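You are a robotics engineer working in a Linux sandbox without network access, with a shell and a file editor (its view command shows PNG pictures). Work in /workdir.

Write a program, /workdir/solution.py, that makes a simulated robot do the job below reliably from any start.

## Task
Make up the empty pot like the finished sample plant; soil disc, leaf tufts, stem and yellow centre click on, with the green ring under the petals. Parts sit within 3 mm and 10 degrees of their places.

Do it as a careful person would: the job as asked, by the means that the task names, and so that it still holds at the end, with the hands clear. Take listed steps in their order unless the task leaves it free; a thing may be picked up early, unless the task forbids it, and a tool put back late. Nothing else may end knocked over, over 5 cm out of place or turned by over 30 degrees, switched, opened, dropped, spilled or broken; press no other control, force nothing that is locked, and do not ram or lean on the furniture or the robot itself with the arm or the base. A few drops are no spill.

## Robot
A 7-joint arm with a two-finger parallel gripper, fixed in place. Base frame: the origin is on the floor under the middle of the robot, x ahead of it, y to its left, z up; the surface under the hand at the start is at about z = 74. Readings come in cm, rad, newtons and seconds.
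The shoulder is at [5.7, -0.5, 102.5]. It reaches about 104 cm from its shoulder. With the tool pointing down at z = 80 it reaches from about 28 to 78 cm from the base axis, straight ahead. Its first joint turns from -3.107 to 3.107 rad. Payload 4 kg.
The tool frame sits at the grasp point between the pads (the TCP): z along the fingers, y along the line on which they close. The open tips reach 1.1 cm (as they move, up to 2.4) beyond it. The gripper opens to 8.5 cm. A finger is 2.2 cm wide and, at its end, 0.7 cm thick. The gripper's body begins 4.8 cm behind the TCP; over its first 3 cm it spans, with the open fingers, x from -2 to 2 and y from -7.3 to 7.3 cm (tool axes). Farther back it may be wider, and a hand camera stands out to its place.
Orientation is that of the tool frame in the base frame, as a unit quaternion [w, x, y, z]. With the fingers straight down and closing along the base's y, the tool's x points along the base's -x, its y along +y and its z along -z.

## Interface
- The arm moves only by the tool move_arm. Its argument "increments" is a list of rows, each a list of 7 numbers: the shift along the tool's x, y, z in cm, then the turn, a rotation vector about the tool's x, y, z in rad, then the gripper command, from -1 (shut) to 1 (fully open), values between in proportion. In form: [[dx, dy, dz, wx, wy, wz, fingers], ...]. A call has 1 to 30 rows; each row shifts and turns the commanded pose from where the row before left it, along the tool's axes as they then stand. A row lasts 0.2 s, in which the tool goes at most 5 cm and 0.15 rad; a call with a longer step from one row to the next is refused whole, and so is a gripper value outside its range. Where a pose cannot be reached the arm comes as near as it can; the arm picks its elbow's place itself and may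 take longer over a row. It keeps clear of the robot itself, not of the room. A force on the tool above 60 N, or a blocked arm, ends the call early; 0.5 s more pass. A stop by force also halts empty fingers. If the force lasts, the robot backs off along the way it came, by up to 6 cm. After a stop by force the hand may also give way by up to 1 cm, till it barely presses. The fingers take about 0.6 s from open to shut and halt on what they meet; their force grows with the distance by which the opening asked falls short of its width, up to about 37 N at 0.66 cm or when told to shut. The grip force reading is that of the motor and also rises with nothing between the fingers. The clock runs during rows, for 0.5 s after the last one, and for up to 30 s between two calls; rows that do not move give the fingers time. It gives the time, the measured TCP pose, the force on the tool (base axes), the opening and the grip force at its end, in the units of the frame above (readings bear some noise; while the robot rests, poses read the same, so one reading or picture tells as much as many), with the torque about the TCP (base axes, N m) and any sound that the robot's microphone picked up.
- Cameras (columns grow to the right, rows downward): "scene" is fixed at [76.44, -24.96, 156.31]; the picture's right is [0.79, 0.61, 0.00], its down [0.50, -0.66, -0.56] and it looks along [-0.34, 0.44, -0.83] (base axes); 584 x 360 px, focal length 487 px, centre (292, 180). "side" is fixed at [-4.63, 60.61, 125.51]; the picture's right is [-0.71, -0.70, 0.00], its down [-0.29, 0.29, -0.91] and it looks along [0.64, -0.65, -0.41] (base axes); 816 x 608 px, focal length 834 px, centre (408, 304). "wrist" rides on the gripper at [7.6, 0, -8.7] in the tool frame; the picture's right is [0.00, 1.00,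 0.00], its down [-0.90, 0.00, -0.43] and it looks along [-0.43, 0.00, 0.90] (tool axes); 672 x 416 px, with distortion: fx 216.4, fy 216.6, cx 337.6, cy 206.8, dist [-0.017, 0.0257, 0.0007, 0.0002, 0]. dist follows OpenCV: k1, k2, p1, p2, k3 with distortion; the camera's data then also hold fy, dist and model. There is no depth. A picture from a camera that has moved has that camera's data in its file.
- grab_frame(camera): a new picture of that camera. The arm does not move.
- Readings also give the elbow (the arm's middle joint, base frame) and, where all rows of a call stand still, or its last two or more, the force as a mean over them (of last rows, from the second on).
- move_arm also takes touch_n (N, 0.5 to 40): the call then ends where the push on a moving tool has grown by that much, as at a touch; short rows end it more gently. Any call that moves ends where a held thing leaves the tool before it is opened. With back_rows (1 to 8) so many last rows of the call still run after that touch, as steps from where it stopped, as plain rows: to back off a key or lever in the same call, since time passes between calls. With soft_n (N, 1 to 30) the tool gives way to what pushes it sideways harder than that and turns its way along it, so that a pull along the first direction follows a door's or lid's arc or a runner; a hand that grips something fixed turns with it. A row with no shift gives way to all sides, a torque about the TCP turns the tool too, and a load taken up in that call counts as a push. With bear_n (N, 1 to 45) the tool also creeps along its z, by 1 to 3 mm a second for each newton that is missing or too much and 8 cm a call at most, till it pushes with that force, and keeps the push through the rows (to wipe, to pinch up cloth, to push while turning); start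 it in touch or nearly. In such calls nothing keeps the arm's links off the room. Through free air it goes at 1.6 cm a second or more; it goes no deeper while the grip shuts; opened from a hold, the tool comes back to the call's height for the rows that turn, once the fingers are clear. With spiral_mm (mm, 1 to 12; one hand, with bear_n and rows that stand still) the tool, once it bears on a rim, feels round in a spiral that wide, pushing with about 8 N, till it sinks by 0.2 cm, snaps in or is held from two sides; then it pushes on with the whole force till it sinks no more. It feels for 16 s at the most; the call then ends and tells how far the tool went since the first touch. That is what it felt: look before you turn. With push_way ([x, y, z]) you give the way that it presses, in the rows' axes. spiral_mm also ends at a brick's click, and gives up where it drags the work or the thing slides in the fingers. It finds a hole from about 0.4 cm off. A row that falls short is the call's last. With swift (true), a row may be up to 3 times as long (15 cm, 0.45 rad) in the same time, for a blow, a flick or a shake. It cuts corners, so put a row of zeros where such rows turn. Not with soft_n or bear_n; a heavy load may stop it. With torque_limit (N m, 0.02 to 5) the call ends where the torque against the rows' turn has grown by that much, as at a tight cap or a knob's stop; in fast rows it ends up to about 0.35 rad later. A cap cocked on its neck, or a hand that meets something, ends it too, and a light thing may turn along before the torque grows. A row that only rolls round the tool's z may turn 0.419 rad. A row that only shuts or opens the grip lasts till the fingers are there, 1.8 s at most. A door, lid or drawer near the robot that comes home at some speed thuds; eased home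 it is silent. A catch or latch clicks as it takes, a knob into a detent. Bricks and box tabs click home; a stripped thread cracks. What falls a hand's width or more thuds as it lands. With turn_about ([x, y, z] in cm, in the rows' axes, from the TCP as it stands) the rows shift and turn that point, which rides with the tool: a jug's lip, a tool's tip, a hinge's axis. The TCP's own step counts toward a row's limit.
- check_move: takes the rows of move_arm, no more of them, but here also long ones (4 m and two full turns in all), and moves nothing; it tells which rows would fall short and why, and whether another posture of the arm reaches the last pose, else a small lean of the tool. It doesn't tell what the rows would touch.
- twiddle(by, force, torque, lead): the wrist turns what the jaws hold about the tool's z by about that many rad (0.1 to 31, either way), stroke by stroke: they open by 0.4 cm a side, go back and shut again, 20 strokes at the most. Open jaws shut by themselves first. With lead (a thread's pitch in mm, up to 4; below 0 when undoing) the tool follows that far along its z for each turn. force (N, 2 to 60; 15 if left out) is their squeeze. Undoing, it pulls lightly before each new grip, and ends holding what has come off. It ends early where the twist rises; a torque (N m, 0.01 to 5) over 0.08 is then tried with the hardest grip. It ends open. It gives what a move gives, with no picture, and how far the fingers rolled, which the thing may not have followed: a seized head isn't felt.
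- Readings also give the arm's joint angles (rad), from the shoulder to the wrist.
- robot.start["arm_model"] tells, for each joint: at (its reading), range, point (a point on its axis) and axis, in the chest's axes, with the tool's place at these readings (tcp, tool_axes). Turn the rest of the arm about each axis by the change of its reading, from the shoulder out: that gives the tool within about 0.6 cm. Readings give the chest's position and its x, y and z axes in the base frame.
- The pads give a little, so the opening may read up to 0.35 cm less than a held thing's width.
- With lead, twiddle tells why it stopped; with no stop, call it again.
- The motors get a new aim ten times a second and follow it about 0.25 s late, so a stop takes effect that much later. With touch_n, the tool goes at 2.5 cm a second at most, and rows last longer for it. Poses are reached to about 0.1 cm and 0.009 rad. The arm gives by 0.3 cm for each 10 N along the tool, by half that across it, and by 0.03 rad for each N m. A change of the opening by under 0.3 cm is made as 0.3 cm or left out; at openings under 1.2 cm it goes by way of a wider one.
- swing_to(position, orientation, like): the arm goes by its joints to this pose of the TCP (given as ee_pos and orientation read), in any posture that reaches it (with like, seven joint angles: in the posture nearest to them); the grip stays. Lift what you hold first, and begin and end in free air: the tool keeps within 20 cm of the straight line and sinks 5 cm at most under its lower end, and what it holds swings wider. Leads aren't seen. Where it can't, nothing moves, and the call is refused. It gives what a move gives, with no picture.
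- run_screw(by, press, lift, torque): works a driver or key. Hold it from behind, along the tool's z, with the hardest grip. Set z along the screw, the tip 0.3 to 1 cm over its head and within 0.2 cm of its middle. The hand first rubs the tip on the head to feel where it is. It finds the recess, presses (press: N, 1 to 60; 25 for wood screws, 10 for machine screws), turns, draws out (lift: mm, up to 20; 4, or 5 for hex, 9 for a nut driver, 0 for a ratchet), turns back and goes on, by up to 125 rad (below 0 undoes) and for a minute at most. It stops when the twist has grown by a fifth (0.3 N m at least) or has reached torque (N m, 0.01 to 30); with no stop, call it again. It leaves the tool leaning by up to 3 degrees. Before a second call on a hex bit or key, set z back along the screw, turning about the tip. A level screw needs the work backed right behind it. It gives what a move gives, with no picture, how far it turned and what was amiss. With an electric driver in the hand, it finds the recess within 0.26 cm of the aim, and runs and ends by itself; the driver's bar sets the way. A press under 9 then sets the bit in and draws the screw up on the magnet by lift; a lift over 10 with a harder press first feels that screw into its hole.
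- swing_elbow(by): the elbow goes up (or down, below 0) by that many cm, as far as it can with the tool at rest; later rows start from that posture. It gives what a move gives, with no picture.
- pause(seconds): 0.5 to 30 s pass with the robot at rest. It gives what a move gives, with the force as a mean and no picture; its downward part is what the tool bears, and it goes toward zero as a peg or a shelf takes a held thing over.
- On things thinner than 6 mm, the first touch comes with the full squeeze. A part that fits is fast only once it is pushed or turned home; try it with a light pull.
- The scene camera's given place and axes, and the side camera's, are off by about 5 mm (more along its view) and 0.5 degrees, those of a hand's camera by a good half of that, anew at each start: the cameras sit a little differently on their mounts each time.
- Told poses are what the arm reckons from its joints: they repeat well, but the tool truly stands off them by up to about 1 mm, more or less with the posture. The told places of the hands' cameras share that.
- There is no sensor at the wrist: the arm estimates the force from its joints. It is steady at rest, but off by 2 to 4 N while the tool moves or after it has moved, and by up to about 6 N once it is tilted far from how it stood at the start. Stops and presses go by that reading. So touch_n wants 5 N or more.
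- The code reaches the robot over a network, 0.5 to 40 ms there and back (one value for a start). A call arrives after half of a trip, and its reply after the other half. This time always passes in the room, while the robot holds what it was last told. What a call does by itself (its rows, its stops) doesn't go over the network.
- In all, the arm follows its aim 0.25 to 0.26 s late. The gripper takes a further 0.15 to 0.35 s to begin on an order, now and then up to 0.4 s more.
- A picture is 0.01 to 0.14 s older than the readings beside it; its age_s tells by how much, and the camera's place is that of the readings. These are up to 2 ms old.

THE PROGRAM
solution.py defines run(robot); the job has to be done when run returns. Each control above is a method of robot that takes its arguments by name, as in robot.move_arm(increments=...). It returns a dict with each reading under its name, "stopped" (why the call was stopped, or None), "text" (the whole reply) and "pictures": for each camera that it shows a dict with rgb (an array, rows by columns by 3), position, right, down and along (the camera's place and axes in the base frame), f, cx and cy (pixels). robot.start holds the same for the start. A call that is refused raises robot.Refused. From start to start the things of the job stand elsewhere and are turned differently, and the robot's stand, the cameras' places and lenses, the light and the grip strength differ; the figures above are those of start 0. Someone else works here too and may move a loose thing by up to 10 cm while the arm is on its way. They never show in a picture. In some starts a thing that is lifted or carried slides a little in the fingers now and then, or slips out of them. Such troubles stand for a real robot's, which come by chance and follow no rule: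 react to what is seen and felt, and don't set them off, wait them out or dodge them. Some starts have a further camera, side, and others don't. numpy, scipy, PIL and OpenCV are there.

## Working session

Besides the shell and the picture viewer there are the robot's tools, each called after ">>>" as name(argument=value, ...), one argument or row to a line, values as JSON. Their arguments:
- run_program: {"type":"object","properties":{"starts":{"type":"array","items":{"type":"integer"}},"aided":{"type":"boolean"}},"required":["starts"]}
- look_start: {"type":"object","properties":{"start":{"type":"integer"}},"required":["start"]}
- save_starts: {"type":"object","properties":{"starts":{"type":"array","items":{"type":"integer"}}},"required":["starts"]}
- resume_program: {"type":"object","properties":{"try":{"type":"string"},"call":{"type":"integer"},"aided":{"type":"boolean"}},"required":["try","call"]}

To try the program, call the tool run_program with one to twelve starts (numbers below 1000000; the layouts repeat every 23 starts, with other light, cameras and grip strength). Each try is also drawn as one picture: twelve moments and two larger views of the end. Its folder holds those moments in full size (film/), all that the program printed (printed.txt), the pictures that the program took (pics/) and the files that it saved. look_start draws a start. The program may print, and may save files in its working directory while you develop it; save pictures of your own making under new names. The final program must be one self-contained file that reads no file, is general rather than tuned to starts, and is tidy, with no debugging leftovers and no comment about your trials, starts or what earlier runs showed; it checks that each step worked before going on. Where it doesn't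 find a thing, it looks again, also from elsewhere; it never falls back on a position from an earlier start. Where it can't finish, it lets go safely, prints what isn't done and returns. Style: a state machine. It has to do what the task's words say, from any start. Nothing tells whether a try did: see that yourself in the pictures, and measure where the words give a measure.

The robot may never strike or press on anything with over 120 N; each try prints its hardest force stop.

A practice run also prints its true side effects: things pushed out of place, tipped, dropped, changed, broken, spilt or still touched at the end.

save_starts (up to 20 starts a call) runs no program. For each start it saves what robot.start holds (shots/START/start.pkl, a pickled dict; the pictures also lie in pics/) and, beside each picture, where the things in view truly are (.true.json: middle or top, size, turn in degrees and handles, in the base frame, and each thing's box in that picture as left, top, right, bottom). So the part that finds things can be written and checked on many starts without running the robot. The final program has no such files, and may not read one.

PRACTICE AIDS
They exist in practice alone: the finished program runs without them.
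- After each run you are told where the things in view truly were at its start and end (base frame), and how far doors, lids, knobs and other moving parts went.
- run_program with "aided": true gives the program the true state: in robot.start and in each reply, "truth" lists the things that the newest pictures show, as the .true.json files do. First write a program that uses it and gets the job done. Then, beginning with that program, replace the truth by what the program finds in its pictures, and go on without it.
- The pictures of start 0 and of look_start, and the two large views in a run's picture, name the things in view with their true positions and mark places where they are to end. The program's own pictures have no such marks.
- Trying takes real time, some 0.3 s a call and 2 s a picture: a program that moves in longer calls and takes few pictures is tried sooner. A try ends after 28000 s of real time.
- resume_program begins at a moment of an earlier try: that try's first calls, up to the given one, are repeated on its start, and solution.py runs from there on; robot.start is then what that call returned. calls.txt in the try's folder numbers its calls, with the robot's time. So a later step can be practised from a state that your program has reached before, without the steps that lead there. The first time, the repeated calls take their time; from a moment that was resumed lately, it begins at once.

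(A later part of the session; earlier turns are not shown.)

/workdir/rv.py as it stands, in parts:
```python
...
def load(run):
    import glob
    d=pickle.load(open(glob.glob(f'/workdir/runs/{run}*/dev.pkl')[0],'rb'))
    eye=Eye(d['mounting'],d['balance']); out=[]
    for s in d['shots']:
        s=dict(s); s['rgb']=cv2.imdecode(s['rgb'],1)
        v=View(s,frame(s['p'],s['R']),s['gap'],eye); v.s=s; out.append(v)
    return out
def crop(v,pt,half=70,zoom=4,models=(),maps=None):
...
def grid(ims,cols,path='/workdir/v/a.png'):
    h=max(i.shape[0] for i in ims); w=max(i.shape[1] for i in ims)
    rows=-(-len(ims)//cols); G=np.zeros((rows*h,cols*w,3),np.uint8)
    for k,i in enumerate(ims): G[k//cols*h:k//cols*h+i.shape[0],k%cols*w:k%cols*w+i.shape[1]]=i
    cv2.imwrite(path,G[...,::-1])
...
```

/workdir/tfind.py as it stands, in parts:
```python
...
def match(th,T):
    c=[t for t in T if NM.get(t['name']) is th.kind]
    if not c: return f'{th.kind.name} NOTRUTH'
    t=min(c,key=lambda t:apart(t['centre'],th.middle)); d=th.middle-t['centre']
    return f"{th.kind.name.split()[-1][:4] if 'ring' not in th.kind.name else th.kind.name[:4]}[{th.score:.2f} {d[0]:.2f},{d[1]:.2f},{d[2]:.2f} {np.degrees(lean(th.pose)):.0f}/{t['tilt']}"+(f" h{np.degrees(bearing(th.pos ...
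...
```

>>> run_program(
  starts=[12,16,4],
  aided=true,
)

```text
start 12: the program ran to its end; ended at 473 s after 312 calls; force stops 0; side effects: none; picture: runs/019_start12/film.png
truly, at the start (base frame, cm): empty flower pot middle [64.4, -6.0, 78.6], turned -90.0 degrees; sepal ring middle [51.5, -15.9, 74.5], turned 103.0 degrees; petal ring middle [54.4, -6.6, 75.7], turned -62.0 degrees; soil disc middle [55.1, 8.0, 76.6], turned 69.0 degrees; leaf tuft middle [66.4, 12.1, 78.7], turned 116.0 degrees; leaf tuft middle [72.2, 9.8, 78.7], turned -20.0 degrees; leaf tuft middle [66.5, 23.5, 78.7], turned 117.0 degrees; leaf tuft middle [43.2, 18.0, 77.8], turned 48.0 degrees; flower stem middle [67.9, -16.5, 81.2], turned -90.0 degrees; flower centre middle [75.5, -13.1, 75.8], turned 103.0 degrees; tennis ball middle [61.4, -37.0, 78.6], turned 90.0 degrees; plant kit board middle [68.9, -6.0, 74.8], turned -90.0 degrees; blue odds dish middle [61.4, -37.0, 76.0], turned -90.0 degrees
truly, at the end (base frame, cm): empty flower pot middle [64.1, -6.0, 78.6], turned -89.0 degrees; sepal ring middle [64.1, -6.0, 93.8], turned 95.0 degrees; petal ring middle [64.1, -6.0, 95.1], turned -168.0 degrees; soil disc middle [64.1, -6.0, 82.5], turned 84.0 degrees; leaf tuft middle [66.0, -8.3, 85.4], turned 51.0 degrees; leaf tuft middle [66.4, -4.2, 85.4], turned 4.0 degrees; leaf tuft middle [61.9, -7.9, 85.4], turned -38.0 degrees; leaf tuft middle [62.3, -3.8, 85.4], turned 148.0 degrees; flower stem middle [64.1, -6.0, 89.6], turned -67.0 degrees; flower centre middle [64.1, -6.0, 96.1], turned 114.0 degrees
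[312] the plant is made up
clock 472.9 calls 312 cpu 37

start 16: the program ran to its end; ended at 667 s after 498 calls; force stops 0; side effects: pl tuft2 is still touched; picture: runs/019_start16/film.png
truly, at the start (base frame, cm): empty flower pot middle [53.9, -3.8, 78.6], turned -26.0 degrees; sepal ring middle [43.8, 7.9, 74.5], turned 104.0 degrees; petal ring middle [48.3, -21.3, 75.7], turned -122.0 degrees; soil disc middle [54.1, 12.5, 76.6], turned -78.0 degrees; leaf tuft middle [73.9, -4.6, 78.7], turned -159.0 degrees; leaf tuft middle [66.2, 0.9, 78.7], turned 91.0 degrees; leaf tuft middle [62.2, 32.1, 78.7], turned 37.0 degrees; leaf tuft middle [49.2, 24.5, 78.7], turned 178.0 degrees; flower stem middle [62.9, -11.5, 81.2], turned -90.0 degrees; flower centre middle [59.7, -22.1, 75.8], turned -45.0 degrees; tennis ball middle [56.4, -32.0, 78.6], turned 90.0 degrees; blue odds dish middle [56.4, -32.0, 76.0], turned -90.0 degrees; plant kit board middle [63.9, -1.0, 74.8], turned -90.0 degrees
truly, at the end (base frame, cm): empty flower pot middle [54.0, -0.8, 78.6], turned -31.0 degrees; sepal ring middle [43.8, 7.9, 74.5], turned 104.0 degrees; petal ring middle [48.4, -21.4, 75.7], turned -123.0 degrees; soil disc middle [54.0, -0.8, 82.5], turned -59.0 degrees; leaf tuft middle [73.9, -4.5, 78.7], turned -159.0 degrees; leaf tuft middle [52.9, -4.2, 106.2], turned 38.0 degrees; leaf tuft middle [62.2, 32.1, 78.7], turned 37.0 degrees; leaf tuft middle [49.2, 24.5, 78.7], turned 178.0 degrees; flower stem middle [62.9, -11.5, 81.2], turned -90.0 degrees; flower centre middle [59.7, -22.1, 75.8], turned -45.0 degrees; plant kit board middle [63.9, -1.0, 74.8], turned -90.0 degrees; tennis ball middle [56.4, -32.0, 78.6],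 turned 90.0 degrees; blue odds dish middle [56.4, -32.0, 76.0], turned -90.0 degrees
[114] the leaf tuft did not go in
[168] the leaf tuft did not go in
[229] the leaf tuft did not go in
[291] insert: the part slipped out of the fingers
[384] the leaf tuft did not go in
[438] the leaf tuft did not go in
[485] the leaf tuft did not go in
[485] lay_flat: no room to put the part down
[486] lay_flat: no room to put the part down
[487] lay_flat: no room to put the part down
[488] lay_flat: no room to put the part down
[489] lay_flat: no room to put the part down
[490] lay_flat: no room to put the part down
[491] lay_flat: no room to put the part down
[492] lay_flat: no room to put the part down
[493] lay_flat: no room to put the part down
[494] lay_flat: no room to put the part down
[495] lay_flat: no room to put the part down
[496] lay_flat: no room to put the part down
[497] lay_flat: no room to put the part down
[498] lay_flat: no room to put the part down
[498] not done: leaf tuft, leaf tuft, leaf tuft, leaf tuft, stem, green ring, petal ring, yellow centre
[498] give_up: no room to put the part down
clock 667.4 calls 498 cpu 61

start 4: the program ran to its end; ended at 961 s after 741 calls; force stops 0; side effects: none; picture: runs/019_start4/film.png
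truly, at the start (base frame, cm): empty flower pot middle [62.9, 1.8, 78.6], turned 102.0 degrees; sepal ring middle [53.1, 4.5, 74.5], turned 81.0 degrees; petal ring middle [47.1, -5.2, 74.8], turned -151.0 degrees; soil disc middle [59.2, 26.8, 76.6], turned -167.0 degrees; leaf tuft middle [77.5, 8.5, 78.7], turned 94.0 degrees; leaf tuft middle [72.4, 2.5, 78.7], turned 152.0 degrees; leaf tuft middle [69.5, 31.3, 78.7], turned -27.0 degrees; leaf tuft middle [50.7, 13.5, 77.8], turned -41.0 degrees; flower stem middle [72.9, -6.5, 81.2], turned -90.0 degrees; flower centre middle [74.3, -3.6, 75.8], turned -90.0 degrees; plant kit board middle [73.9, 4.0, 74.8], turned -90.0 degrees
truly, at the end (base frame, cm): empty flower pot middle [63.0, 1.8, 78.6], turned 102.0 degrees; sepal ring middle [53.1, 4.5, 74.5], turned 81.0 degrees; petal ring middle [47.1, -5.2, 74.8], turned -151.0 degrees; soil disc middle [63.0, 1.8, 82.5], turned 139.0 degrees; leaf tuft middle [65.4, 3.5, 85.4], turned 125.0 degrees; leaf tuft middle [64.6, -0.7, 85.4], turned 99.0 degrees; leaf tuft middle [49.1, 30.8, 75.3], turned -88.0 degrees; leaf tuft middle [61.0, 4.7, 85.4], turned 47.0 degrees; flower stem middle [73.0, -6.5, 81.2], turned -90.0 degrees; flower centre middle [74.4, -3.6, 75.8], turned -90.0 degrees
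[209] the leaf tuft did not go in
[260] the leaf tuft did not go in
[310] the leaf tuft did not go in
[421] the leaf tuft did not go in
[468] the leaf tuft did not go in
[516] the leaf tuft did not go in
[583] the leaf tuft did not go in
[631] the leaf tuft did not go in
[682] the leaf tuft did not go in
[740] not done: leaf tuft, stem, green ring, petal ring, yellow centre
clock 961.0 calls 741 cpu 45
```

```bash
cd /workdir; python3 brief.py 019 | cut -c1-420; cat > lg.sh <<'EOF'
#!/bin/bash
# lg.sh run from to : log lines between two call numbers
awk -v a=$2 -v b=$3 '{ if (match($0,/^   #[0-9]+/)) { n=substr($0,5,RLENGTH-4)+0 } if (n>=a && n<=b) print }' /workdir/runs/$1/log.txt | sed 's/stopped in row.*/TOUCH/; s/mean force: [^;]*//; s/q7=[^ ]* q3=[^ ]*//' | cut -c1-${4:-200}
EOF
chmod +x lg.sh; ./lg.sh 019_start16 58 115
```

```text
##### 019_start12
survey  #3
inspect soil disc #21 e[0.05 0.05 0.09] lean 0/0 | AIM (0.05 -0.07|0.17) SNAP@16 side3.3
inspect leaf tuft #55 e[0.06 0.11 0.08] lean 0/0 | AIM (0.03 -0.01|0.20) SNAP@15 side2.3
inspect leaf tuft #87 e[0.01 0.14 0.06] lean 0/0 | AIM (0.04 0.03|0.19) SNAP@13 side2.1
inspect leaf tuft #119 e[ 0.01 0.13 -0. ] lean 0/0 | AIM (0.07 0.02|0.17) SNAP@15 side1.5
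inspect leaf tuft #152 e[-0. 0.05 -0.04] lean 0/0 | AIM (-0.04 0.06|0.11) SNAP@16 side2.1
inspect stem #187 e[0.1 0.16 0. ] lean 0/0 | AIM (-0.04 0.06|0.87) spiral(-0.40 0.16|-0.19) SNAP@12 side2.8
inspect green ring #220 e[-0.05 0.01 -0.03] lean 0/0 | AIM (-0.04 -0.03|-0.03)
inspect petal ring #245 e[ 0.31 0.08 -0.06] lean 0/0 | AIM (-0.01 -0.07|1.57) (-0.02 -0.05|0.07)
inspect yellow centre #275 e[ 0.09 0.16 -0.1 ] lean 0/0 | AIM (0.08 -0.02|0.60) (-0.11 0.06|-0.02) SNAP@14 side1.8 !!the plant is made up!!
##### 019_start16
survey  #3
inspect soil disc #21 e[ 0.01 -0.02 0.19] lean 0/0 | AIM (-0.00 -0.09|0.27) SNAP@15 side2.1
inspect leaf tuft #53 e[0.03 0.07 0.03] lean 0/0 | AIM (-0.02 0.02|0.02) !!the leaf tuft did not go in!! | AIM (0.03 -0.01|-0.64) !!the leaf tuft did not go in!! | AIM (0.00 -0.00|-0.74) !!the leaf tuft did not go in!! | AIM
lay_flat leaf tuft #229
inspect leaf tuft #234 e[ 0.19 -0.05 -0.09] lean 83/80 | AIM (0.01 0.10|-0.07) !!insert: the part slipped out of the fingers!!
recover leaf tuft #291
survey leaf tuft #292 survey:THUD
inspect leaf tuft #305 e[ 0.02 -0.1 0.18] lean 82/79 | AIM (0.04 -0.05|1.04) spiral(-0.07 0.45|0.56) !!the leaf tuft did not go in!! | AIM (-0.05 -0.04|-0.75) !!the leaf tuft did not go in!! | AIM (-0.06 -0.10|-0.72) !!the leaf tuft did not go in!! | AIM
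lay_flat leaf tuft #485 !!lay_flat: no room to put the part down!!
recover leaf tuft #485
lay_flat leaf tuft #486 !!lay_flat: no room to put the part down!!
recover leaf tuft #486
lay_flat leaf tuft #487 !!lay_flat: no room to put the part down!!
recover leaf tuft #487
lay_flat leaf tuft #488 !!lay_flat: no room to put the part down!!
recover leaf tuft #488
lay_flat leaf tuft #489 !!lay_flat: no room to put the part down!!
recover leaf tuft #489
lay_flat leaf tuft #490 !!lay_flat: no room to put the part down!!
recover leaf tuft #490
lay_flat leaf tuft #491 !!lay_flat: no room to put the part down!!
recover leaf tuft #491
lay_flat leaf tuft #492 !!lay_flat: no room to put the part down!!
recover leaf tuft #492
lay_flat leaf tuft #493 !!lay_flat: no room to put the part down!!
recover leaf tuft #493
lay_flat leaf tuft #494 !!lay_flat: no room to put the part down!!
recover leaf tuft #494
lay_flat leaf tuft #495 !!lay_flat: no room to put the part down!!
recover leaf tuft #495
lay_flat leaf tuft #496 !!lay_flat: no room to put the part down!!
recover leaf tuft #496
lay_flat leaf tuft #497 !!lay_flat: no room to put the part down!!
recover leaf tuft #497
lay_flat leaf tuft #498 !!lay_flat: no room to put the part down!!
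give_up leaf tuft #498 !!not done: leaf tuft, leaf tuft, leaf tuft, leaf tuft, stem, green ring, petal ring, yellow centre!!
lay_flat leaf tuft #498 !!give_up: no room to put the part down!!
##### 019_start4
survey  #3
inspect soil disc #21 e[0.12 0.08 0.04] lean 0/0 | AIM (0.02 0.04|0.17) SNAP@18 side2.5
inspect leaf tuft #58 e[0.02 0.07 0.08] lean 0/0 | AIM (-0.09 -0.00|0.15)
inspect leaf tuft #102 e[0.03 0.07 0.03] lean 0/0 | AIM (-0.04 -0.03|0.01)
inspect leaf tuft #146 e[ 0.08 0.04 -0.02] lean 0/0 | AIM (-0.01 0.06|-0.03) !!the leaf tuft did not go in!! | AIM (-0.03 -0.10|-0.59) !!the leaf tuft did not go in!! | AIM (-0.14 -0.13|-0.74) !!the leaf tuft did not go in!! | AIM
lay_flat leaf tuft #310
inspect leaf tuft #315 e[ 0.05 0.05 -0.09] lean 0/0 | AIM (0.02 -0.01|-0.07)
inspect leaf tuft #355 e[0.08 0.15 0.15] lean 0/0 | AIM (-0.01 -0.03|0.11) !!the leaf tuft did not go in!! | AIM (-0.01 -0.00|0.12) !!the leaf tuft did not go in!! | AIM (-0.04 -0.01|-0.12) !!the leaf tuft did not go in!! | AIM
lay_flat leaf tuft #516
inspect leaf tuft #522 e[ 0.09 0.11 -0.03] lean 0/0 | AIM (-0.11 0.04|-0.01) !!the leaf tuft did not go in!! | AIM (0.01 -0.06|-0.37) !!the leaf tuft did not go in!! | AIM (0.05 0.08|-0.54) !!the leaf tuft did not go in!! | AIM
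lay_flat leaf tuft #682
inspect leaf tuft #688 e[ 0.11 0.11 -0.04] lean 78/80
inspect leaf tuft #695 e[ 0.11 0.09 -0.06] lean 78/80
inspect leaf tuft #704 e[ 0.09 0.11 -0.03] lean 78/80
inspect leaf tuft #713 e[ 0.11 0.08 -0.17] lean 79/80
inspect leaf tuft #722 e[ 0.12 0.08 -0.19] lean 80/80
inspect leaf tuft #731 e[ 0.11 0.09 -0.14] lean 80/80
inspect leaf tuft #740 e[ 0.11 0.09 -0.14] lean 80/80
give_up leaf tuft #740 !!not done: leaf tuft, stem, green ring, petal ring, yellow centre!!
   #58 1r  [63.27, -5.08, 88.51] F[0.2, -0.1, -0.2] g5.16   
   #59 8r  [66.27, 1.01, 85.27] F[0.6, -0.8, 0.0] g5.16   
   #60 pic 18
      fit n=3 v=1 score 0.79 moved [-0.09 -0.06  0.  ] rot [0. 0. 0.]
   #61 1r  [66.12, 0.91, 85.2] F[0.8, 0.0, -0.6] g5.16   
   #62 8r {'touch_n': 7} [66.17, 0.9, 82.18] F[1.0, 0.1, 0.4] g5.16   
   #63 1r  [66.17, 0.89, 82.19] F[1.1, 0.0, 0.4] g3.4   
   #64 1r  [66.17, 0.9, 82.19] F[1.1, -0.2, 0.5] g3.4   
   #65 4r {'touch_n': 25} [66.09, 0.92, 83.67] F[0.5, 0.4, -1.7] g3.4   
   #66 1r  [66.17, 0.88, 86.13] F[0.8, -0.7, -0.3] g3.4   
    held [-0.03 -0.02  7.3 ] [ 0.  0. -1.] leaf tuft [66.14  0.87 82.68] lean 0 h-90 err [-0.06 -0.03 -0.02] tilt 0
== aim leaf tuft t=124.9 call=66
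   #67 11r  [56.22, -1.96, 93.7] F[1.1, -0.7, -0.4] g3.4   
   #68 pic 19
      fit n=9 v=1 score 0.89 moved [0.04 0.06 0.  ] rot [ 0.    0.   -0.96]
      fit n=1 v=1 score 0.00 moved [0.   0.01 0.  ] rot [0. 0. 0.]
      fit n=2 v=1 score 0.77 moved [-0.12 -0.11  0.  ] rot [-1.1  1.2 -0. ]
    held [-0.2  -0.01  7.3 ] [ 0.03  0.   -1.  ] leaf tuft [56.17 -2.02 90.25] lean 1 h47 err [-0.03 -0.12 -0.05] tilt 0
    seat [56.28 -1.95 81.5 ] vs pot [0. 0. 0.] pot [53.98 -3.71 78.65] lean 0 h0 err [ 0.08 -0.01  0.05] tilt 0
== insert leaf tuft t=127.8 call=68
   #69 1r  [56.26, -1.88, 93.7] F[1.1, -1.4, -0.2] g3.4  rel [-0.01  0.06  4.9 ] 
   #70 1r  [56.29, -1.98, 90.45] F[0.0, -0.8, -0.7] g3.4  rel [ 0.04 -0.02  1.65] 
   #71 12r {'touch_n': 5.0} [56.24, -2.0, 88.82] F[0.6, -1.2, 1.3] g3.4  rel [-0.02  0.02  0.02] TOUCH
   #72 4r {'bear_n': 8} [56.29, -1.97, 88.81] F[-0.5, -0.8, 7.9] g3.4  rel [ 0.04 -0.01  0.01] 
   #73 4r {'bear_n': 10} [56.33, -1.93, 88.81] F[-0.9, 0.3, 10.9] g3.4  rel [0.12 0.01 0.01] 
   #74 1r  [56.34, -1.9, 88.81] F[-0.6, -0.8, 10.9] g3.4  rel [ 0.15 -0.01  0.01] 
   #75 4r {'bear_n': 12} [56.39, -1.87, 88.81] F[-0.5, -0.7, 12.3] g3.4  rel [ 0.21 -0.01  0.01] 
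   #76 4r {'bear_n': 14} [56.38, -1.86, 88.81] F[0.4, -0.8, 13.3] g3.4  rel [ 0.24 -0.03  0.01] 
   #77 4r {'bear_n': 16} [56.41, -1.86, 88.81] F[-1.0, -0.3, 15.3] g3.4  rel [ 0.26 -0.01  0.01] 
   #78 4r {'bear_n': 18} [56.44, -1.85, 88.81] F[-2.0, -0.4, 18.9] g3.4  rel [ 0.3  -0.04  0.01] 
   #79 1r  [56.37, -1.84, 88.8] F[1.1, -0.4, 15.5] g3.4  rel [ 0.29 -0.02 -0.  ] 
   #80 4r {'bear_n': 20} [56.36, -1.83, 88.8] F[0.8, -0.4, 20.4] g3.4  rel [ 0.28 -0.02 -0.  ] 
   #81 4r {'bear_n': 22} [56.37, -1.83, 88.8] F[0.3, -0.3, 21.8] g3.4  rel [ 0.3  -0.03 -0.  ] 
   #82 4r {'bear_n': 24} [56.37, -1.83, 88.79] F[-0.3, -0.5, 24.1] g3.4  rel [ 0.3  -0.03 -0.01] 
   #83 4r {'bear_n': 26} [56.36, -1.82, 88.64] F[-0.5, -0.5, 24.6] g3.4  rel [ 0.3  -0.   -0.16] 
   #84 4r {'bear_n': 28} [56.37, -1.81, 88.31] F[-1.1, -0.6, 24.9] g3.4  rel [ 0.32  0.   -0.49] 
   #85 4r {'bear_n': 30} [56.39, -1.82, 87.78] F[-0.9, 0.2, 25.2] g3.4  rel [ 0.33 -0.02 -1.02] 
   #86 1r  [56.39, -1.81, 87.74] F[-0.3, -1.3, 24.9] g3.4  rel [ 0.33 -0.02 -1.06] 
   #87 4r {'bear_n': 32} [56.39, -1.82, 86.99] F[0.7, 0.4, 24.4] g3.36  rel [ 0.33 -0.05 -1.81] 
   #88 1r  [56.34, -1.95, 87.0] F[1.9, 0.5, 3.0] g3.36  rel [ 0.09 -0.04 -1.8 ] 
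   #89 1r  [56.24, -2.04, 87.33] F[1.0, -1.6, -0.9] g3.36  rel [-0.07 -0.02 -1.47] 
   #90 1r  [56.23, -2.02, 87.05] F[1.2, -1.4, -0.6] g3.36  rel [-0.08  0.   -1.75] 
   #91 1r  [56.31, -2.11, 87.04] F[1.3, -1.7, -1.0] g3.36  rel [-0.05 -0.12 -1.76] 
   #92 1r  [56.39, -2.16, 87.02] F[1.4, -1.2, -1.3] g3.36  rel [-0.02 -0.21 -1.78] 
   #93 1r  [56.52, -2.15, 87.01] F[1.2, -1.1, -0.7] g3.36  rel [ 0.07 -0.29 -1.79] 
   #94 4r {'bear_n': 8} [56.58, -2.08, 86.99] F[-1.0, -0.2, 9.3] g3.36  rel [ 0.2  -0.28 -1.81] 
   #95 4r {'bear_n': 10} [56.61, -2.08, 86.99] F[-1.1, 0.0, 9.2] g3.36  rel [ 0.22 -0.28 -1.81] 
   #96 1r  [56.6, -2.07, 86.99] F[-0.2, -0.7, 8.9] g3.36  rel [ 0.24 -0.29 -1.81] 
   #97 4r {'bear_n': 12} [56.61, -2.06, 86.99] F[-1.1, -0.6, 12.3] g3.36  rel [ 0.25 -0.29 -1.81] 
   #98 4r {'bear_n': 14} [56.61, -2.06, 86.99] F[-0.7, 0.1, 13.5] g3.36  rel [ 0.27 -0.3  -1.81] 
   #99 4r {'bear_n': 16} [56.66, -2.03, 86.99] F[-0.5, -0.5, 16.9] g3.36  rel [ 0.35 -0.33 -1.81] 
   #100 4r {'bear_n': 18} [56.66, -2.03, 86.99] F[-0.8, -0.4, 18.4] g3.36  rel [ 0.35 -0.33 -1.81] 
   #101 4r {'bear_n': 20} [56.67, -2.03, 86.98] F[-1.2, -0.3, 20.0] g3.36  rel [ 0.35 -0.33 -1.82] 
   #102 4r {'bear_n': 22} [56.72, -2.03, 86.98] F[-0.9, -0.3, 21.3] g3.36  rel [ 0.41 -0.37 -1.82] 
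   #103 4r {'bear_n': 24} [56.88, -2.12, 86.94] F[0.2, -1.3, 23.6] g3.36  rel [ 0.49 -0.59 -1.86] 
   #104 4r {'bear_n': 26} [56.8, -2.15, 86.33] F[0.5, -1.4, 17.5] g3.56  rel [ 0.39 -0.54 -2.47] 
   #105 4r {'bear_n': 28} [56.54, -1.94, 84.47] F[-4.7, 1.8, 22.0] g3.0  rel [ 0.28 -0.16 -4.33] 
   #106 1r  [56.53, -1.94, 84.46] F[-2.9, 0.4, 23.0] g3.0  rel [ 0.3  -0.18 -4.34] 
   #107 1r  [56.51, -1.94, 84.46] F[1.0, -0.5, 20.6] g3.0  rel [ 0.31 -0.21 -4.34] 
   #108 4r {'bear_n': 30} [56.51, -1.95, 84.43] F[-1.5, 0.1, 28.1] g3.0  rel [ 0.32 -0.22 -4.37] 
   #109 1r  [56.51, -1.94, 84.43] F[-1.2, -0.9, 29.4] g3.0  rel [ 0.33 -0.21 -4.37] 
   #110 4r {'bear_n': 32} [56.52, -1.94, 84.42] F[-2.2, -1.1, 32.7] g3.0  rel [ 0.34 -0.23 -4.38] 
   #111 1r  [56.25, -2.01, 84.42] F[0.9, -0.3, 1.3] g3.0  rel [ 0.   -0.01 -4.38] 
   #112 1r  [56.17, -1.98, 84.86] F[0.8, -0.9, -0.2] g3.0  rel [-0.05  0.07 -3.94] 
   #113 1r  [56.19, -2.0, 84.58] F[0.4, -0.3, 0.2] g3.0  rel [-0.05  0.04 -4.22] 
   #114 3r  [56.22, -1.99, 90.7] F[0.8, -0.7, -1.1] g3.0  rel [-0.02  0.03  1.9 ] 
>> the leaf tuft did not go in
== aim leaf tuft t=179.9 call=114
   #115 6r  [56.27, -1.97, 93.66] F[-0.2, 0.2, -0.3] g3.0   
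```

```bash
cd /workdir && ./lg.sh 019_start16 22 53 | grep -v "^   #" ; ./lg.sh 019_start4 66 102; python3 -c "
from rv import *
ims=[]
for r in ('019_start16','019_start4'):
    V=load(r)
    for v in V:
        if v.s['tag'] in('aim','release') and len(ims)<(4 if '16' in r else 12):
            t=[t for t in v.s['truth'] if 'empty' in t['name']][0]
            ims.append(crop(v,np.array(t['centre'])+[0,0,4],80,2))
grid(ims,4)
"
```

```text
    soil disc [54.11 12.48 76.79] lean 0 h0 err [ 0.01 -0.02  0.19] tilt 0
== grasp soil disc t=75.1 call=27
      fit n=7 v=1 score 0.86 moved [0.06 0.03 0.  ] rot [0. 0. 0.]
    held [-0.03 -0.01  3.48] [-0.  0. -1.] soil disc [54.17 12.47 80.72] lean 0 h-49 err [ 0.07 -0.03  0.12] tilt 0
== aim soil disc t=86.3 call=36
      fit n=2 v=1 score 0.90 moved [-0.06 -0.04  0.  ] rot [0. 0. 0.]
      fit n=7 v=1 score 0.77 moved [-0.11 -0.21 -0.  ] rot [ 0.   0.  -0.5]
    held [-0.25  0.09  3.48] [-0.  0. -1.] soil disc [48.4  -8.41 91.26] lean 0 h-130 err [-0.   -0.11  0.16] tilt 1
    seat [53.85 -3.83 80.7 ] vs pot [0. 0. 0.] pot [53.85 -3.83 78.65] lean 0 h0 err [-0.05 -0.03  0.05] tilt 0
== insert soil disc t=90.4 call=38
== release soil disc t=105.8 call=50
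      fit n=9 v=1 score 0.91 moved [0.09 0.06 0.  ] rot [ 0.    0.   -0.64]
>> soil disc fitted
== choose  t=107.7 call=53
== inspect leaf tuft t=107.7 call=53
   #66 1r  [72.44, 2.58, 85.28] F[-0.8, -1.2, 0.2] g5.24   
   #67 8r {'touch_n': 7} [72.33, 2.52, 82.07] F[-0.4, -0.2, 1.7] g5.24   
   #68 1r  [72.33, 2.51, 82.12] F[-0.3, -0.6, 2.2] g3.36   
   #69 1r  [72.33, 2.51, 82.12] F[-0.2, -0.5, 2.2] g3.36   
   #70 4r {'touch_n': 25} [72.32, 2.43, 83.58] F[0.2, -0.4, -1.1] g3.36   
   #71 1r  [72.35, 2.43, 86.11] F[-0.2, -1.2, -0.3] g3.36   
    held [0.07 0.02 7.14] [-0.01 -0.   -1.  ] leaf tuft [72.38  2.43 82.82] lean 0 h180 err [-0.02  0.03  0.02] tilt 1
== aim leaf tuft t=130.2 call=71
   #72 11r  [64.83, -0.17, 93.5] F[0.6, -0.3, 0.1] g3.36   
   #73 pic 19
      fit n=9 v=1 score 0.88 moved [-0.02 -0.1   0.  ] rot [ 0.    0.   -3.77]
      fit n=1 v=1 score 0.00 moved [0. 0. 0.] rot [0. 0. 0.]
      fit n=2 v=1 score 0.83 moved [-0.   -0.09  0.  ] rot [-0.84  0.05  0.  ]
    held [0.12 0.09 7.14] [-0.02 -0.02 -1.  ] leaf tuft [64.84 -0.23 90.21] lean 1 h82 err [-0.06 -0.03  0.11] tilt 0
    seat [64.67 -0.42 81.47] vs pot [0. 0. 0.] pot [62.68  1.69 78.62] lean 0 h0 err [-0.02 -0.21  0.02] tilt 0
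== insert leaf tuft t=133.0 call=73
   #74 1r  [64.6, -0.44, 93.56] F[0.0, -0.9, 0.5] g3.36  rel [-0.05 -0.01  4.95] 
   #75 1r  [64.69, -0.42, 90.24] F[0.1, -1.3, 0.2] g3.36  rel [0.05 0.08 1.63] 
   #76 1r  [64.63, -0.43, 90.07] F[-0.1, -1.4, 0.9] g3.36  rel [0.03 0.   1.46] 
   #77 12r {'touch_n': 5.0} [64.55, -0.36, 88.76] F[-0.3, -0.9, 1.3] g3.36  rel [-0.09 -0.    0.15] TOUCH
   #78 4r {'bear_n': 8} [64.64, -0.4, 88.75] F[-2.6, -1.2, 7.5] g3.36  rel [-0.    0.04  0.14] 
   #79 1r  [64.59, -0.39, 88.73] F[0.4, -1.5, 8.1] g3.36  rel [0.01 0.03 0.12] 
   #80 4r {'bear_n': 10} [64.58, -0.38, 88.73] F[0.5, -1.5, 9.7] g3.36  rel [0.   0.05 0.12] 
   #81 4r {'bear_n': 12} [64.58, -0.38, 88.73] F[-0.2, -1.2, 12.5] g3.36  rel [-0.    0.03  0.12] 
   #82 4r {'bear_n': 14} [64.58, -0.38, 88.73] F[-0.5, -1.2, 13.9] g3.36  rel [0.   0.05 0.12] 
   #83 4r {'bear_n': 16} [64.59, -0.38, 88.73] F[-1.2, -1.2, 16.8] g3.36  rel [0.01 0.05 0.12] 
   #84 4r {'bear_n': 18} [64.6, -0.38, 88.72] F[-1.6, -1.3, 18.2] g3.36  rel [0.02 0.05 0.11] 
   #85 1r  [64.56, -0.4, 88.73] F[0.0, -1.5, 16.5] g3.36  rel [0.02 0.04 0.12] 
   #86 4r {'bear_n': 20} [64.58, -0.38, 88.72] F[-1.2, -2.0, 19.8] g3.36  rel [0.02 0.05 0.11] 
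   #87 4r {'bear_n': 22} [64.61, -0.38, 88.71] F[-1.5, -1.8, 22.4] g3.36  rel [0.05 0.08 0.1 ] 
   #88 1r  [64.56, -0.41, 88.72] F[2.1, -1.5, 20.0] g3.36  rel [0.05 0.07 0.12] 
   #89 1r  [64.66, -0.39, 88.69] F[-1.0, -0.5, 21.6] g3.36  rel [0.08 0.1  0.08] 
   #90 4r {'bear_n': 24} [64.7, -0.37, 88.67] F[-1.5, -0.4, 23.8] g3.36  rel [0.11 0.18 0.07] 
   #91 1r  [64.69, -0.35, 88.67] F[-0.9, -0.9, 23.7] g3.36  rel [0.1  0.18 0.07] 
   #92 4r {'bear_n': 26} [64.7, -0.31, 88.66] F[0.0, -0.6, 26.1] g3.36  rel [0.1  0.26 0.06] 
   #93 4r {'bear_n': 28} [64.72, -0.3, 88.65] F[-1.2, -0.7, 27.5] g3.36  rel [0.1  0.28 0.05] 
   #94 1r  [64.71, -0.29, 88.65] F[0.0, -1.2, 27.3] g3.36  rel [0.1  0.3  0.05] 
   #95 4r {'bear_n': 30} [64.71, -0.3, 88.64] F[-1.1, -1.4, 30.1] g3.36  rel [0.12 0.29 0.04] 
   #96 4r {'bear_n': 32} [64.72, -0.29, 88.63] F[-1.8, -1.4, 31.6] g3.36  rel [0.11 0.32 0.03] 
   #97 1r  [64.82, -0.31, 88.67] F[0.3, 0.5, 7.7] g3.36  rel [0.1  0.31 0.06] 
   #98 1r  [64.64, -0.42, 88.84] F[-0.1, -0.4, -0.7] g3.36  rel [0.03 0.01 0.23] 
   #99 1r  [64.66, -0.41, 88.67] F[0.1, -0.7, 1.9] g3.36  rel [0.03 0.05 0.06] 
== release leaf tuft t=161.3 call=99
   #100 1r  [64.62, -0.41, 88.52] F[0.5, -0.7, 0.0] g4.23   
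   #101 2r  [64.64, -0.39, 93.78] F[0.1, -0.7, -1.2] g4.23   
   #102 pic 20
      fit n=12 v=1 score 0.84 moved [0.01 0.04 0.  ] rot [ 0.   0.  -5.1]
      fit n=3 v=1 score 0.79 moved [-0.04  0.05  0.  ] rot [0. 0. 0.]
>> leaf tuft fitted
== choose  t=163.5 call=102
== inspect leaf tuft t=163.5 call=102
```

View /workdir/v/a.png

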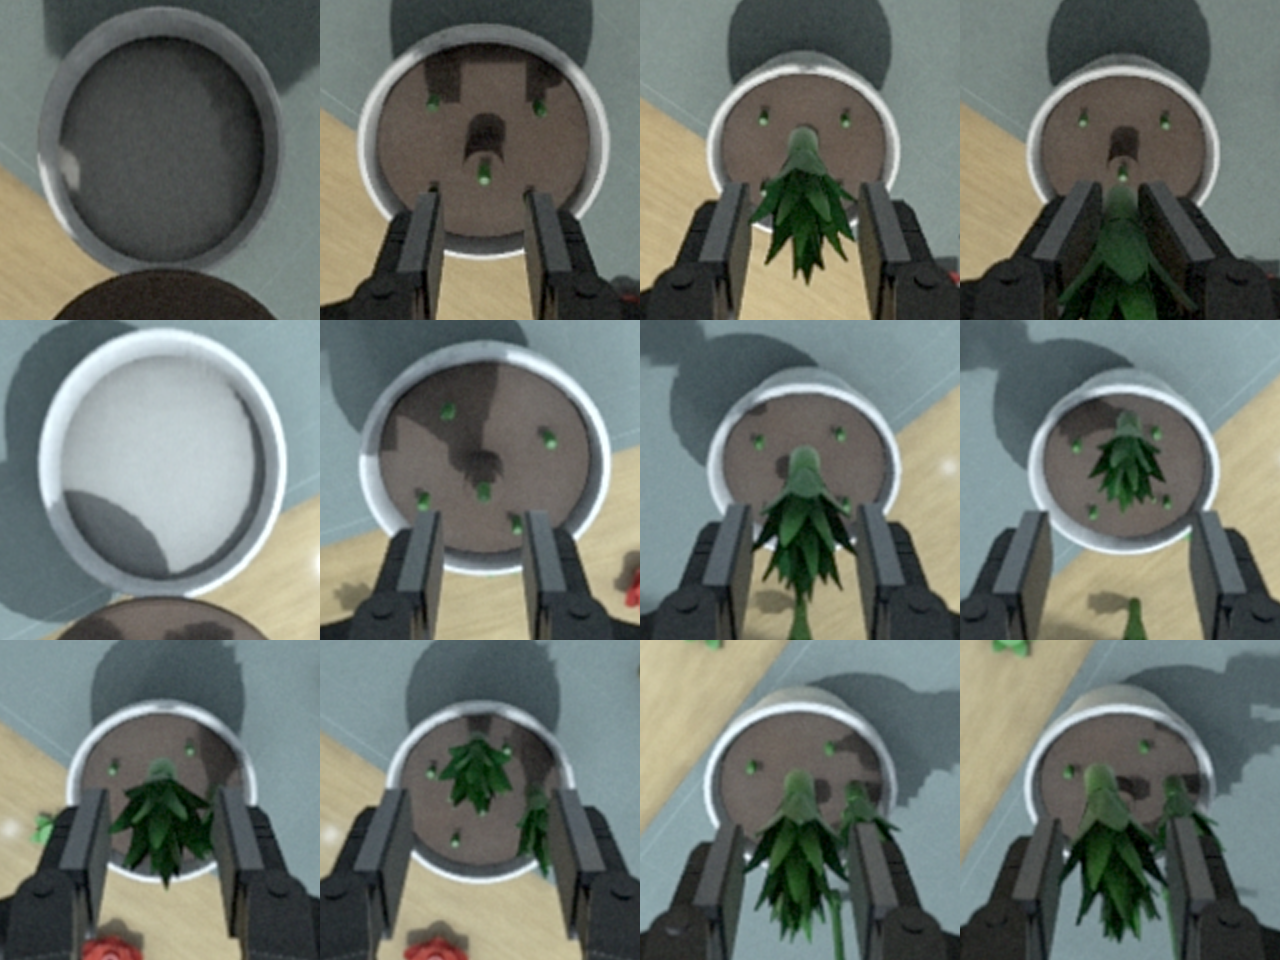

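```bash
cd /workdir && ./lg.sh 019_start4 682 704; echo; ./lg.sh 019_start12 42 55;./lg.sh 019_start12 77 85; ./lg.sh 019_start12 198 218;  ./lg.sh 019_start12 296 310
```

```text
   #682 1r  [59.59, 0.3, 90.66] F[0.2, -1.4, -1.8] g3.33  rel [0.   0.07 1.99] 
>> the leaf tuft did not go in
== aim leaf tuft t=832.0 call=682
    held [0.63 1.34 7.05] [-0.1  -0.23 -0.97] leaf tuft [59.85  0.11 87.31] lean 0 h-158 err [ 0.15 -0.09 -0.79] tilt 1
    seat [59.82  0.17 81.47] vs pot [0. 0. 0.] pot [62.27  1.72 78.62] lean 0 h0 err [-0.73 -0.08  0.02] tilt 0
== lay_flat leaf tuft t=832.0 call=682
   #683 30r  [50.45, 31.33, 88.56] F[-0.1, -3.0, -0.9] g3.33   
   #684 4r  [49.61, 33.75, 83.56] F[-1.0, -2.9, -0.4] g3.33   
   #685 14r {'touch_n': 5} [49.61, 33.73, 80.71] F[0.7, -1.5, 0.2] g3.33   
   #686 1r  [49.62, 33.75, 80.94] F[0.2, -2.1, -1.2] g3.33   
   #687 1r  [49.62, 33.75, 80.95] F[0.1, -2.0, -1.1] g5.15   
   #688 2r  [49.6, 33.69, 85.75] F[0.3, -1.7, -2.9] g5.15   
== inspect leaf tuft t=846.3 call=688
   #689 8r  [44.34, 36.99, 87.71] F[0.5, -1.7, -0.8] g5.15   
   #690 pic 49
   #691 10r  [50.16, 26.62, 87.74] F[-0.3, 0.1, -1.2] g5.15   
   #692 pic 50
    leaf tuft [49.21 30.91 75.26] lean 78 h-179 err [ 0.11  0.11 -0.04] tilt 80
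== grasp leaf tuft t=851.1 call=692
   #693 30r  [46.39, 30.88, 80.22] F[-1.3, -0.9, 1.6] g5.15   
   #694 pic 51
      fit n=3 v=1 score 0.74 moved [-1.11 -0.12  0.  ] rot [0. 0. 0.]
   #695 2r  [46.37, 30.9, 83.19] F[-1.0, -2.0, -1.3] g5.15   
== inspect leaf tuft t=859.1 call=695
   #696 29r  [43.31, 33.94, 83.68] F[0.2, -1.8, -0.7] g5.15   
   #697 pic 52
   #698 9r  [41.94, 25.74, 83.69] F[-0.3, -0.3, -1.4] g5.15   
   #699 pic 53
   #700 9r  [50.22, 24.27, 83.69] F[-1.3, -0.1, -0.7] g5.15   
   #701 pic 54
    leaf tuft [49.21 30.89 75.24] lean 78 h-178 err [ 0.11  0.09 -0.06] tilt 80
== grasp leaf tuft t=870.4 call=701
   #702 29r  [46.3, 30.81, 80.3] F[-1.6, -1.6, 0.6] g5.15   
   #703 pic 55
      fit n=3 v=1 score 0.75 moved [-0.99 -0.09  0.  ] rot [0. 0. 0.]
   #704 2r  [46.29, 30.89, 83.3] F[-1.7, -0.2, -0.2] g5.15   
== inspect leaf tuft t=878.1 call=704

   #42 1r  [64.48, -5.86, 84.39] F[1.9, -2.3, -0.6] g1.61  rel [ 0.09 -0.03  0.19] 
   #43 4r {'bear_n': 8} [64.49, -5.85, 84.35] F[0.7, -2.7, 8.2] g1.61  rel [ 0.12 -0.02  0.14] 
   #44 4r {'bear_n': 10} [64.5, -5.86, 84.35] F[-0.1, -1.8, 9.8] g1.61  rel [ 0.12 -0.04  0.14] 
   #45 4r {'bear_n': 12} [64.52, -5.85, 84.34] F[-1.3, -1.7, 12.9] g1.61  rel [ 0.14 -0.04  0.13] 
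   #46 1r  [64.48, -5.84, 84.33] F[2.2, -2.4, 11.2] g1.61  rel [ 0.13 -0.03  0.12] 
   #47 1r  [64.48, -5.85, 84.34] F[0.5, -1.6, 12.3] g1.61  rel [ 0.11 -0.03  0.13] 
   #48 4r {'bear_n': 14} [64.48, -5.85, 84.33] F[0.1, -1.5, 13.6] g1.61  rel [ 0.11 -0.04  0.12] 
   #49 4r {'bear_n': 16} [64.5, -5.89, 84.25] F[0.4, -2.6, 15.6] g1.61  rel [ 0.11 -0.07  0.04] ; heard: snap
   #50 1r  [64.5, -5.89, 84.25] F[1.9, -0.7, 6.3] g1.61  rel [ 0.1  -0.07  0.04] 
   #51 1r  [64.32, -5.87, 84.25] F[2.3, -0.7, -5.1] g1.61  rel [-0.06  0.05  0.04] 
   #52 1r  [64.31, -5.87, 84.26] F[-1.2, -1.0, -1.0] g1.61  rel [-0.08  0.05  0.06] 
== release soil disc t=107.1 call=52
   #53 1r  [64.39, -5.88, 84.16] F[1.4, -1.0, 0.2] g2.45   
   #54 2r  [64.28, -5.86, 88.99] F[0.7, -0.4, 0.5] g2.45   
   #55 pic 15
      fit n=9 v=1 score 0.96 moved [-0.09  0.07  0.  ] rot [ 0.    0.   -0.77]
>> soil disc fitted
== choose  t=109.2 call=55
== inspect leaf tuft t=109.2 call=55
   #77 4r {'bear_n': 10} [66.54, -4.1, 88.91] F[-0.3, -0.8, 9.7] g3.25  rel [ 0.05 -0.04  0.17] 
   #78 4r {'bear_n': 12} [66.58, -4.11, 88.9] F[-2.2, -0.8, 13.7] g3.25  rel [ 0.05 -0.05  0.16] 
   #79 1r  [66.5, -4.13, 88.9] F[1.0, 0.3, 11.7] g3.25  rel [ 0.03 -0.07  0.16] 
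   #80 4r {'bear_n': 14} [66.5, -4.14, 88.89] F[-0.4, 0.1, 14.7] g3.25  rel [ 0.03 -0.08  0.15] 
   #81 4r {'bear_n': 16} [66.54, -4.1, 88.82] F[0.4, 0.4, 15.3] g3.25  rel [ 0.07 -0.07  0.08] ; heard: snap
   #82 1r  [66.59, -4.07, 88.82] F[-0.5, -0.4, 6.0] g3.25  rel [ 0.07 -0.06  0.08] 
   #83 1r  [66.56, -4.09, 88.87] F[0.5, -1.2, -3.6] g3.25  rel [ 0.02 -0.05  0.13] 
   #84 1r  [66.57, -4.05, 88.84] F[-0.2, -0.3, -0.8] g3.25  rel [ 0.05 -0.04  0.1 ] 
== release leaf tuft t=145.8 call=84
   #85 1r  [66.59, -4.06, 88.86] F[-0.4, -0.8, 1.3] g4.27   
   #198 1r  [67.96, -16.4, 85.66] F[1.0, -1.9, 0.2] g1.15   
   #199 4r {'touch_n': 25} [67.99, -16.39, 87.14] F[0.7, -0.5, 1.1] g1.15   
   #200 1r  [67.92, -16.35, 89.6] F[0.1, 0.2, -0.5] g1.15   
    held [ 0.02 -0.04 10.77] [-0.  0. -1.] stem [ 67.92 -16.36  85.15] lean 0 h91 err [ 0.02  0.04 -0.05] tilt 0
== aim stem t=298.4 call=200
   #201 13r  [64.22, -6.11, 100.0] F[-0.3, -2.4, 1.0] g1.15   
   #202 pic 39
      fit n=21 v=1 score 0.79 moved [0.01 0.13 0.  ] rot [0.   0.   0.27]
      fit n=1 v=1 score 0.43 moved [ 0.12 -0.2   0.  ] rot [0. 0. 0.]
      fit n=3 v=1 score 0.85 moved [-0.11 -0.03  0.  ] rot [-0.19  0.64 -0.  ]
    held [-0.09 -0.   10.77] [ 0.01  0.   -1.  ] stem [64.2  -6.13 95.55] lean 0 h21 err [ 0.    0.07 -0.05] tilt 0
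    seat [64.21 -5.9  83.29] vs pot [0. 0. 0.] pot [64.21 -5.9  78.64] lean 0 h0 err [0.11 0.1  0.04] tilt 0
== insert stem t=301.6 call=202
   #203 1r  [64.16, -5.87, 99.94] F[1.0, -2.6, -0.3] g1.15  rel [-0.03  0.01  5.88] 
   #204 2r  [64.17, -5.88, 95.68] F[1.4, -0.4, 1.0] g1.15  rel [-0.02  0.    1.62] 
   #205 12r {'touch_n': 5.0} [64.17, -5.91, 94.93] F[0.5, -2.1, 0.1] g1.15  rel [-0.04  0.06  0.87] TOUCH
   #206 4r {'bear_n': 8, 'spiral_mm': 5} [63.74, -5.73, 93.87] F[0.9, -2.3, 7.0] g1.15  rel [-0.4   0.16 -0.19] ; the tool went since the first touch: [-0.51, 0.19, -0.29]
   #207 1r  [63.76, -5.77, 93.87] F[0.6, -1.4, 7.3] g1.15  rel [-0.4   0.15 -0.19] 
   #208 4r {'bear_n': 8} [63.78, -5.78, 93.87] F[0.0, -1.0, 8.8] g1.15  rel [-0.38  0.14 -0.19] 
   #209 1r  [63.71, -5.77, 93.85] F[1.2, -1.0, 7.2] g1.15  rel [-0.41  0.17 -0.21] 
   #210 4r {'bear_n': 10} [63.69, -5.78, 93.84] F[0.8, -1.1, 9.4] g1.15  rel [-0.42  0.16 -0.22] 
   #211 4r {'bear_n': 12} [63.69, -5.79, 93.83] F[0.2, -1.1, 12.2] g1.15  rel [-0.4   0.15 -0.23] 
   #212 1r  [63.59, -5.79, 93.87] F[0.8, -0.5, 10.6] g1.15  rel [-0.5   0.14 -0.19] 
   #213 4r {'bear_n': 14} [63.6, -5.8, 93.85] F[0.0, -0.6, 13.6] g1.15  rel [-0.47  0.13 -0.21] 
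   #214 1r  [63.54, -5.81, 93.76] F[1.6, -0.2, 12.2] g1.15  rel [-0.53  0.12 -0.3 ] heard: snap
   #215 1r  [63.72, -5.78, 93.76] F[0.5, -2.4, 6.9] g1.15  rel [-0.48  0.13 -0.3 ] 
   #216 1r  [63.63, -5.56, 93.81] F[1.5, -1.7, -4.4] g1.15  rel [-0.63  0.3  -0.25] 
   #217 1r  [63.68, -5.64, 93.83] F[1.7, -2.2, 0.4] g1.15  rel [-0.53  0.27 -0.23] 
== release stem t=333.7 call=217
   #218 1r  [63.68, -5.52, 93.67] F[1.1, -1.1, 0.0] g1.99   
   #296 1r  [64.0, -6.06, 99.74] F[0.1, -0.9, -1.3] g1.47  rel [ 0.04 -0.01  1.58] 
   #297 1r  [63.86, -5.98, 99.59] F[1.2, -1.4, -0.8] g1.47  rel [-0.11  0.05  1.43] 
   #298 11r {'touch_n': 5.0} [63.86, -5.97, 98.14] F[0.1, -1.1, 1.1] g1.47  rel [-0.11  0.06 -0.02] TOUCH
   #299 4r {'bear_n': 8} [63.9, -5.97, 98.13] F[-1.5, -0.9, 7.6] g1.47  rel [-0.06  0.07 -0.03] 
   #300 1r  [63.81, -5.94, 98.13] F[0.5, -0.8, 7.0] g1.47  rel [-0.14  0.09 -0.03] 
   #301 4r {'bear_n': 10} [63.81, -5.98, 98.14] F[0.9, -0.3, 9.5] g1.47  rel [-0.13  0.05 -0.02] 
   #302 4r {'bear_n': 12} [63.84, -5.98, 98.13] F[0.4, -0.3, 12.0] g1.47  rel [-0.09  0.06 -0.03] 
   #303 1r  [63.81, -5.94, 98.14] F[1.2, -1.1, 10.8] g1.47  rel [-0.12  0.09 -0.02] 
   #304 4r {'bear_n': 14} [63.78, -5.91, 98.12] F[0.6, -1.4, 15.1] g1.47  rel [-0.15  0.11 -0.04] 
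   #305 4r {'bear_n': 16} [63.76, -5.91, 98.03] F[1.3, -1.1, 14.5] g1.47  rel [-0.17  0.11 -0.13] ; heard: snap
   #306 1r  [63.85, -5.97, 98.04] F[-1.0, -0.7, 6.4] g1.47  rel [-0.11  0.07 -0.12] 
   #307 1r  [63.75, -5.97, 98.1] F[0.1, -1.6, -5.9] g1.47  rel [-0.23  0.07 -0.06] 
   #308 1r  [63.87, -5.98, 98.04] F[0.3, -0.7, -5.1] g1.47  rel [-0.09  0.06 -0.12] 
== release yellow centre t=465.5 call=308
   #309 1r  [63.89, -5.99, 98.05] F[0.3, -0.7, 0.8] g2.34   
   #310 2r  [63.78, -6.01, 101.93] F[-0.1, -2.6, 0.2] g2.34   
```

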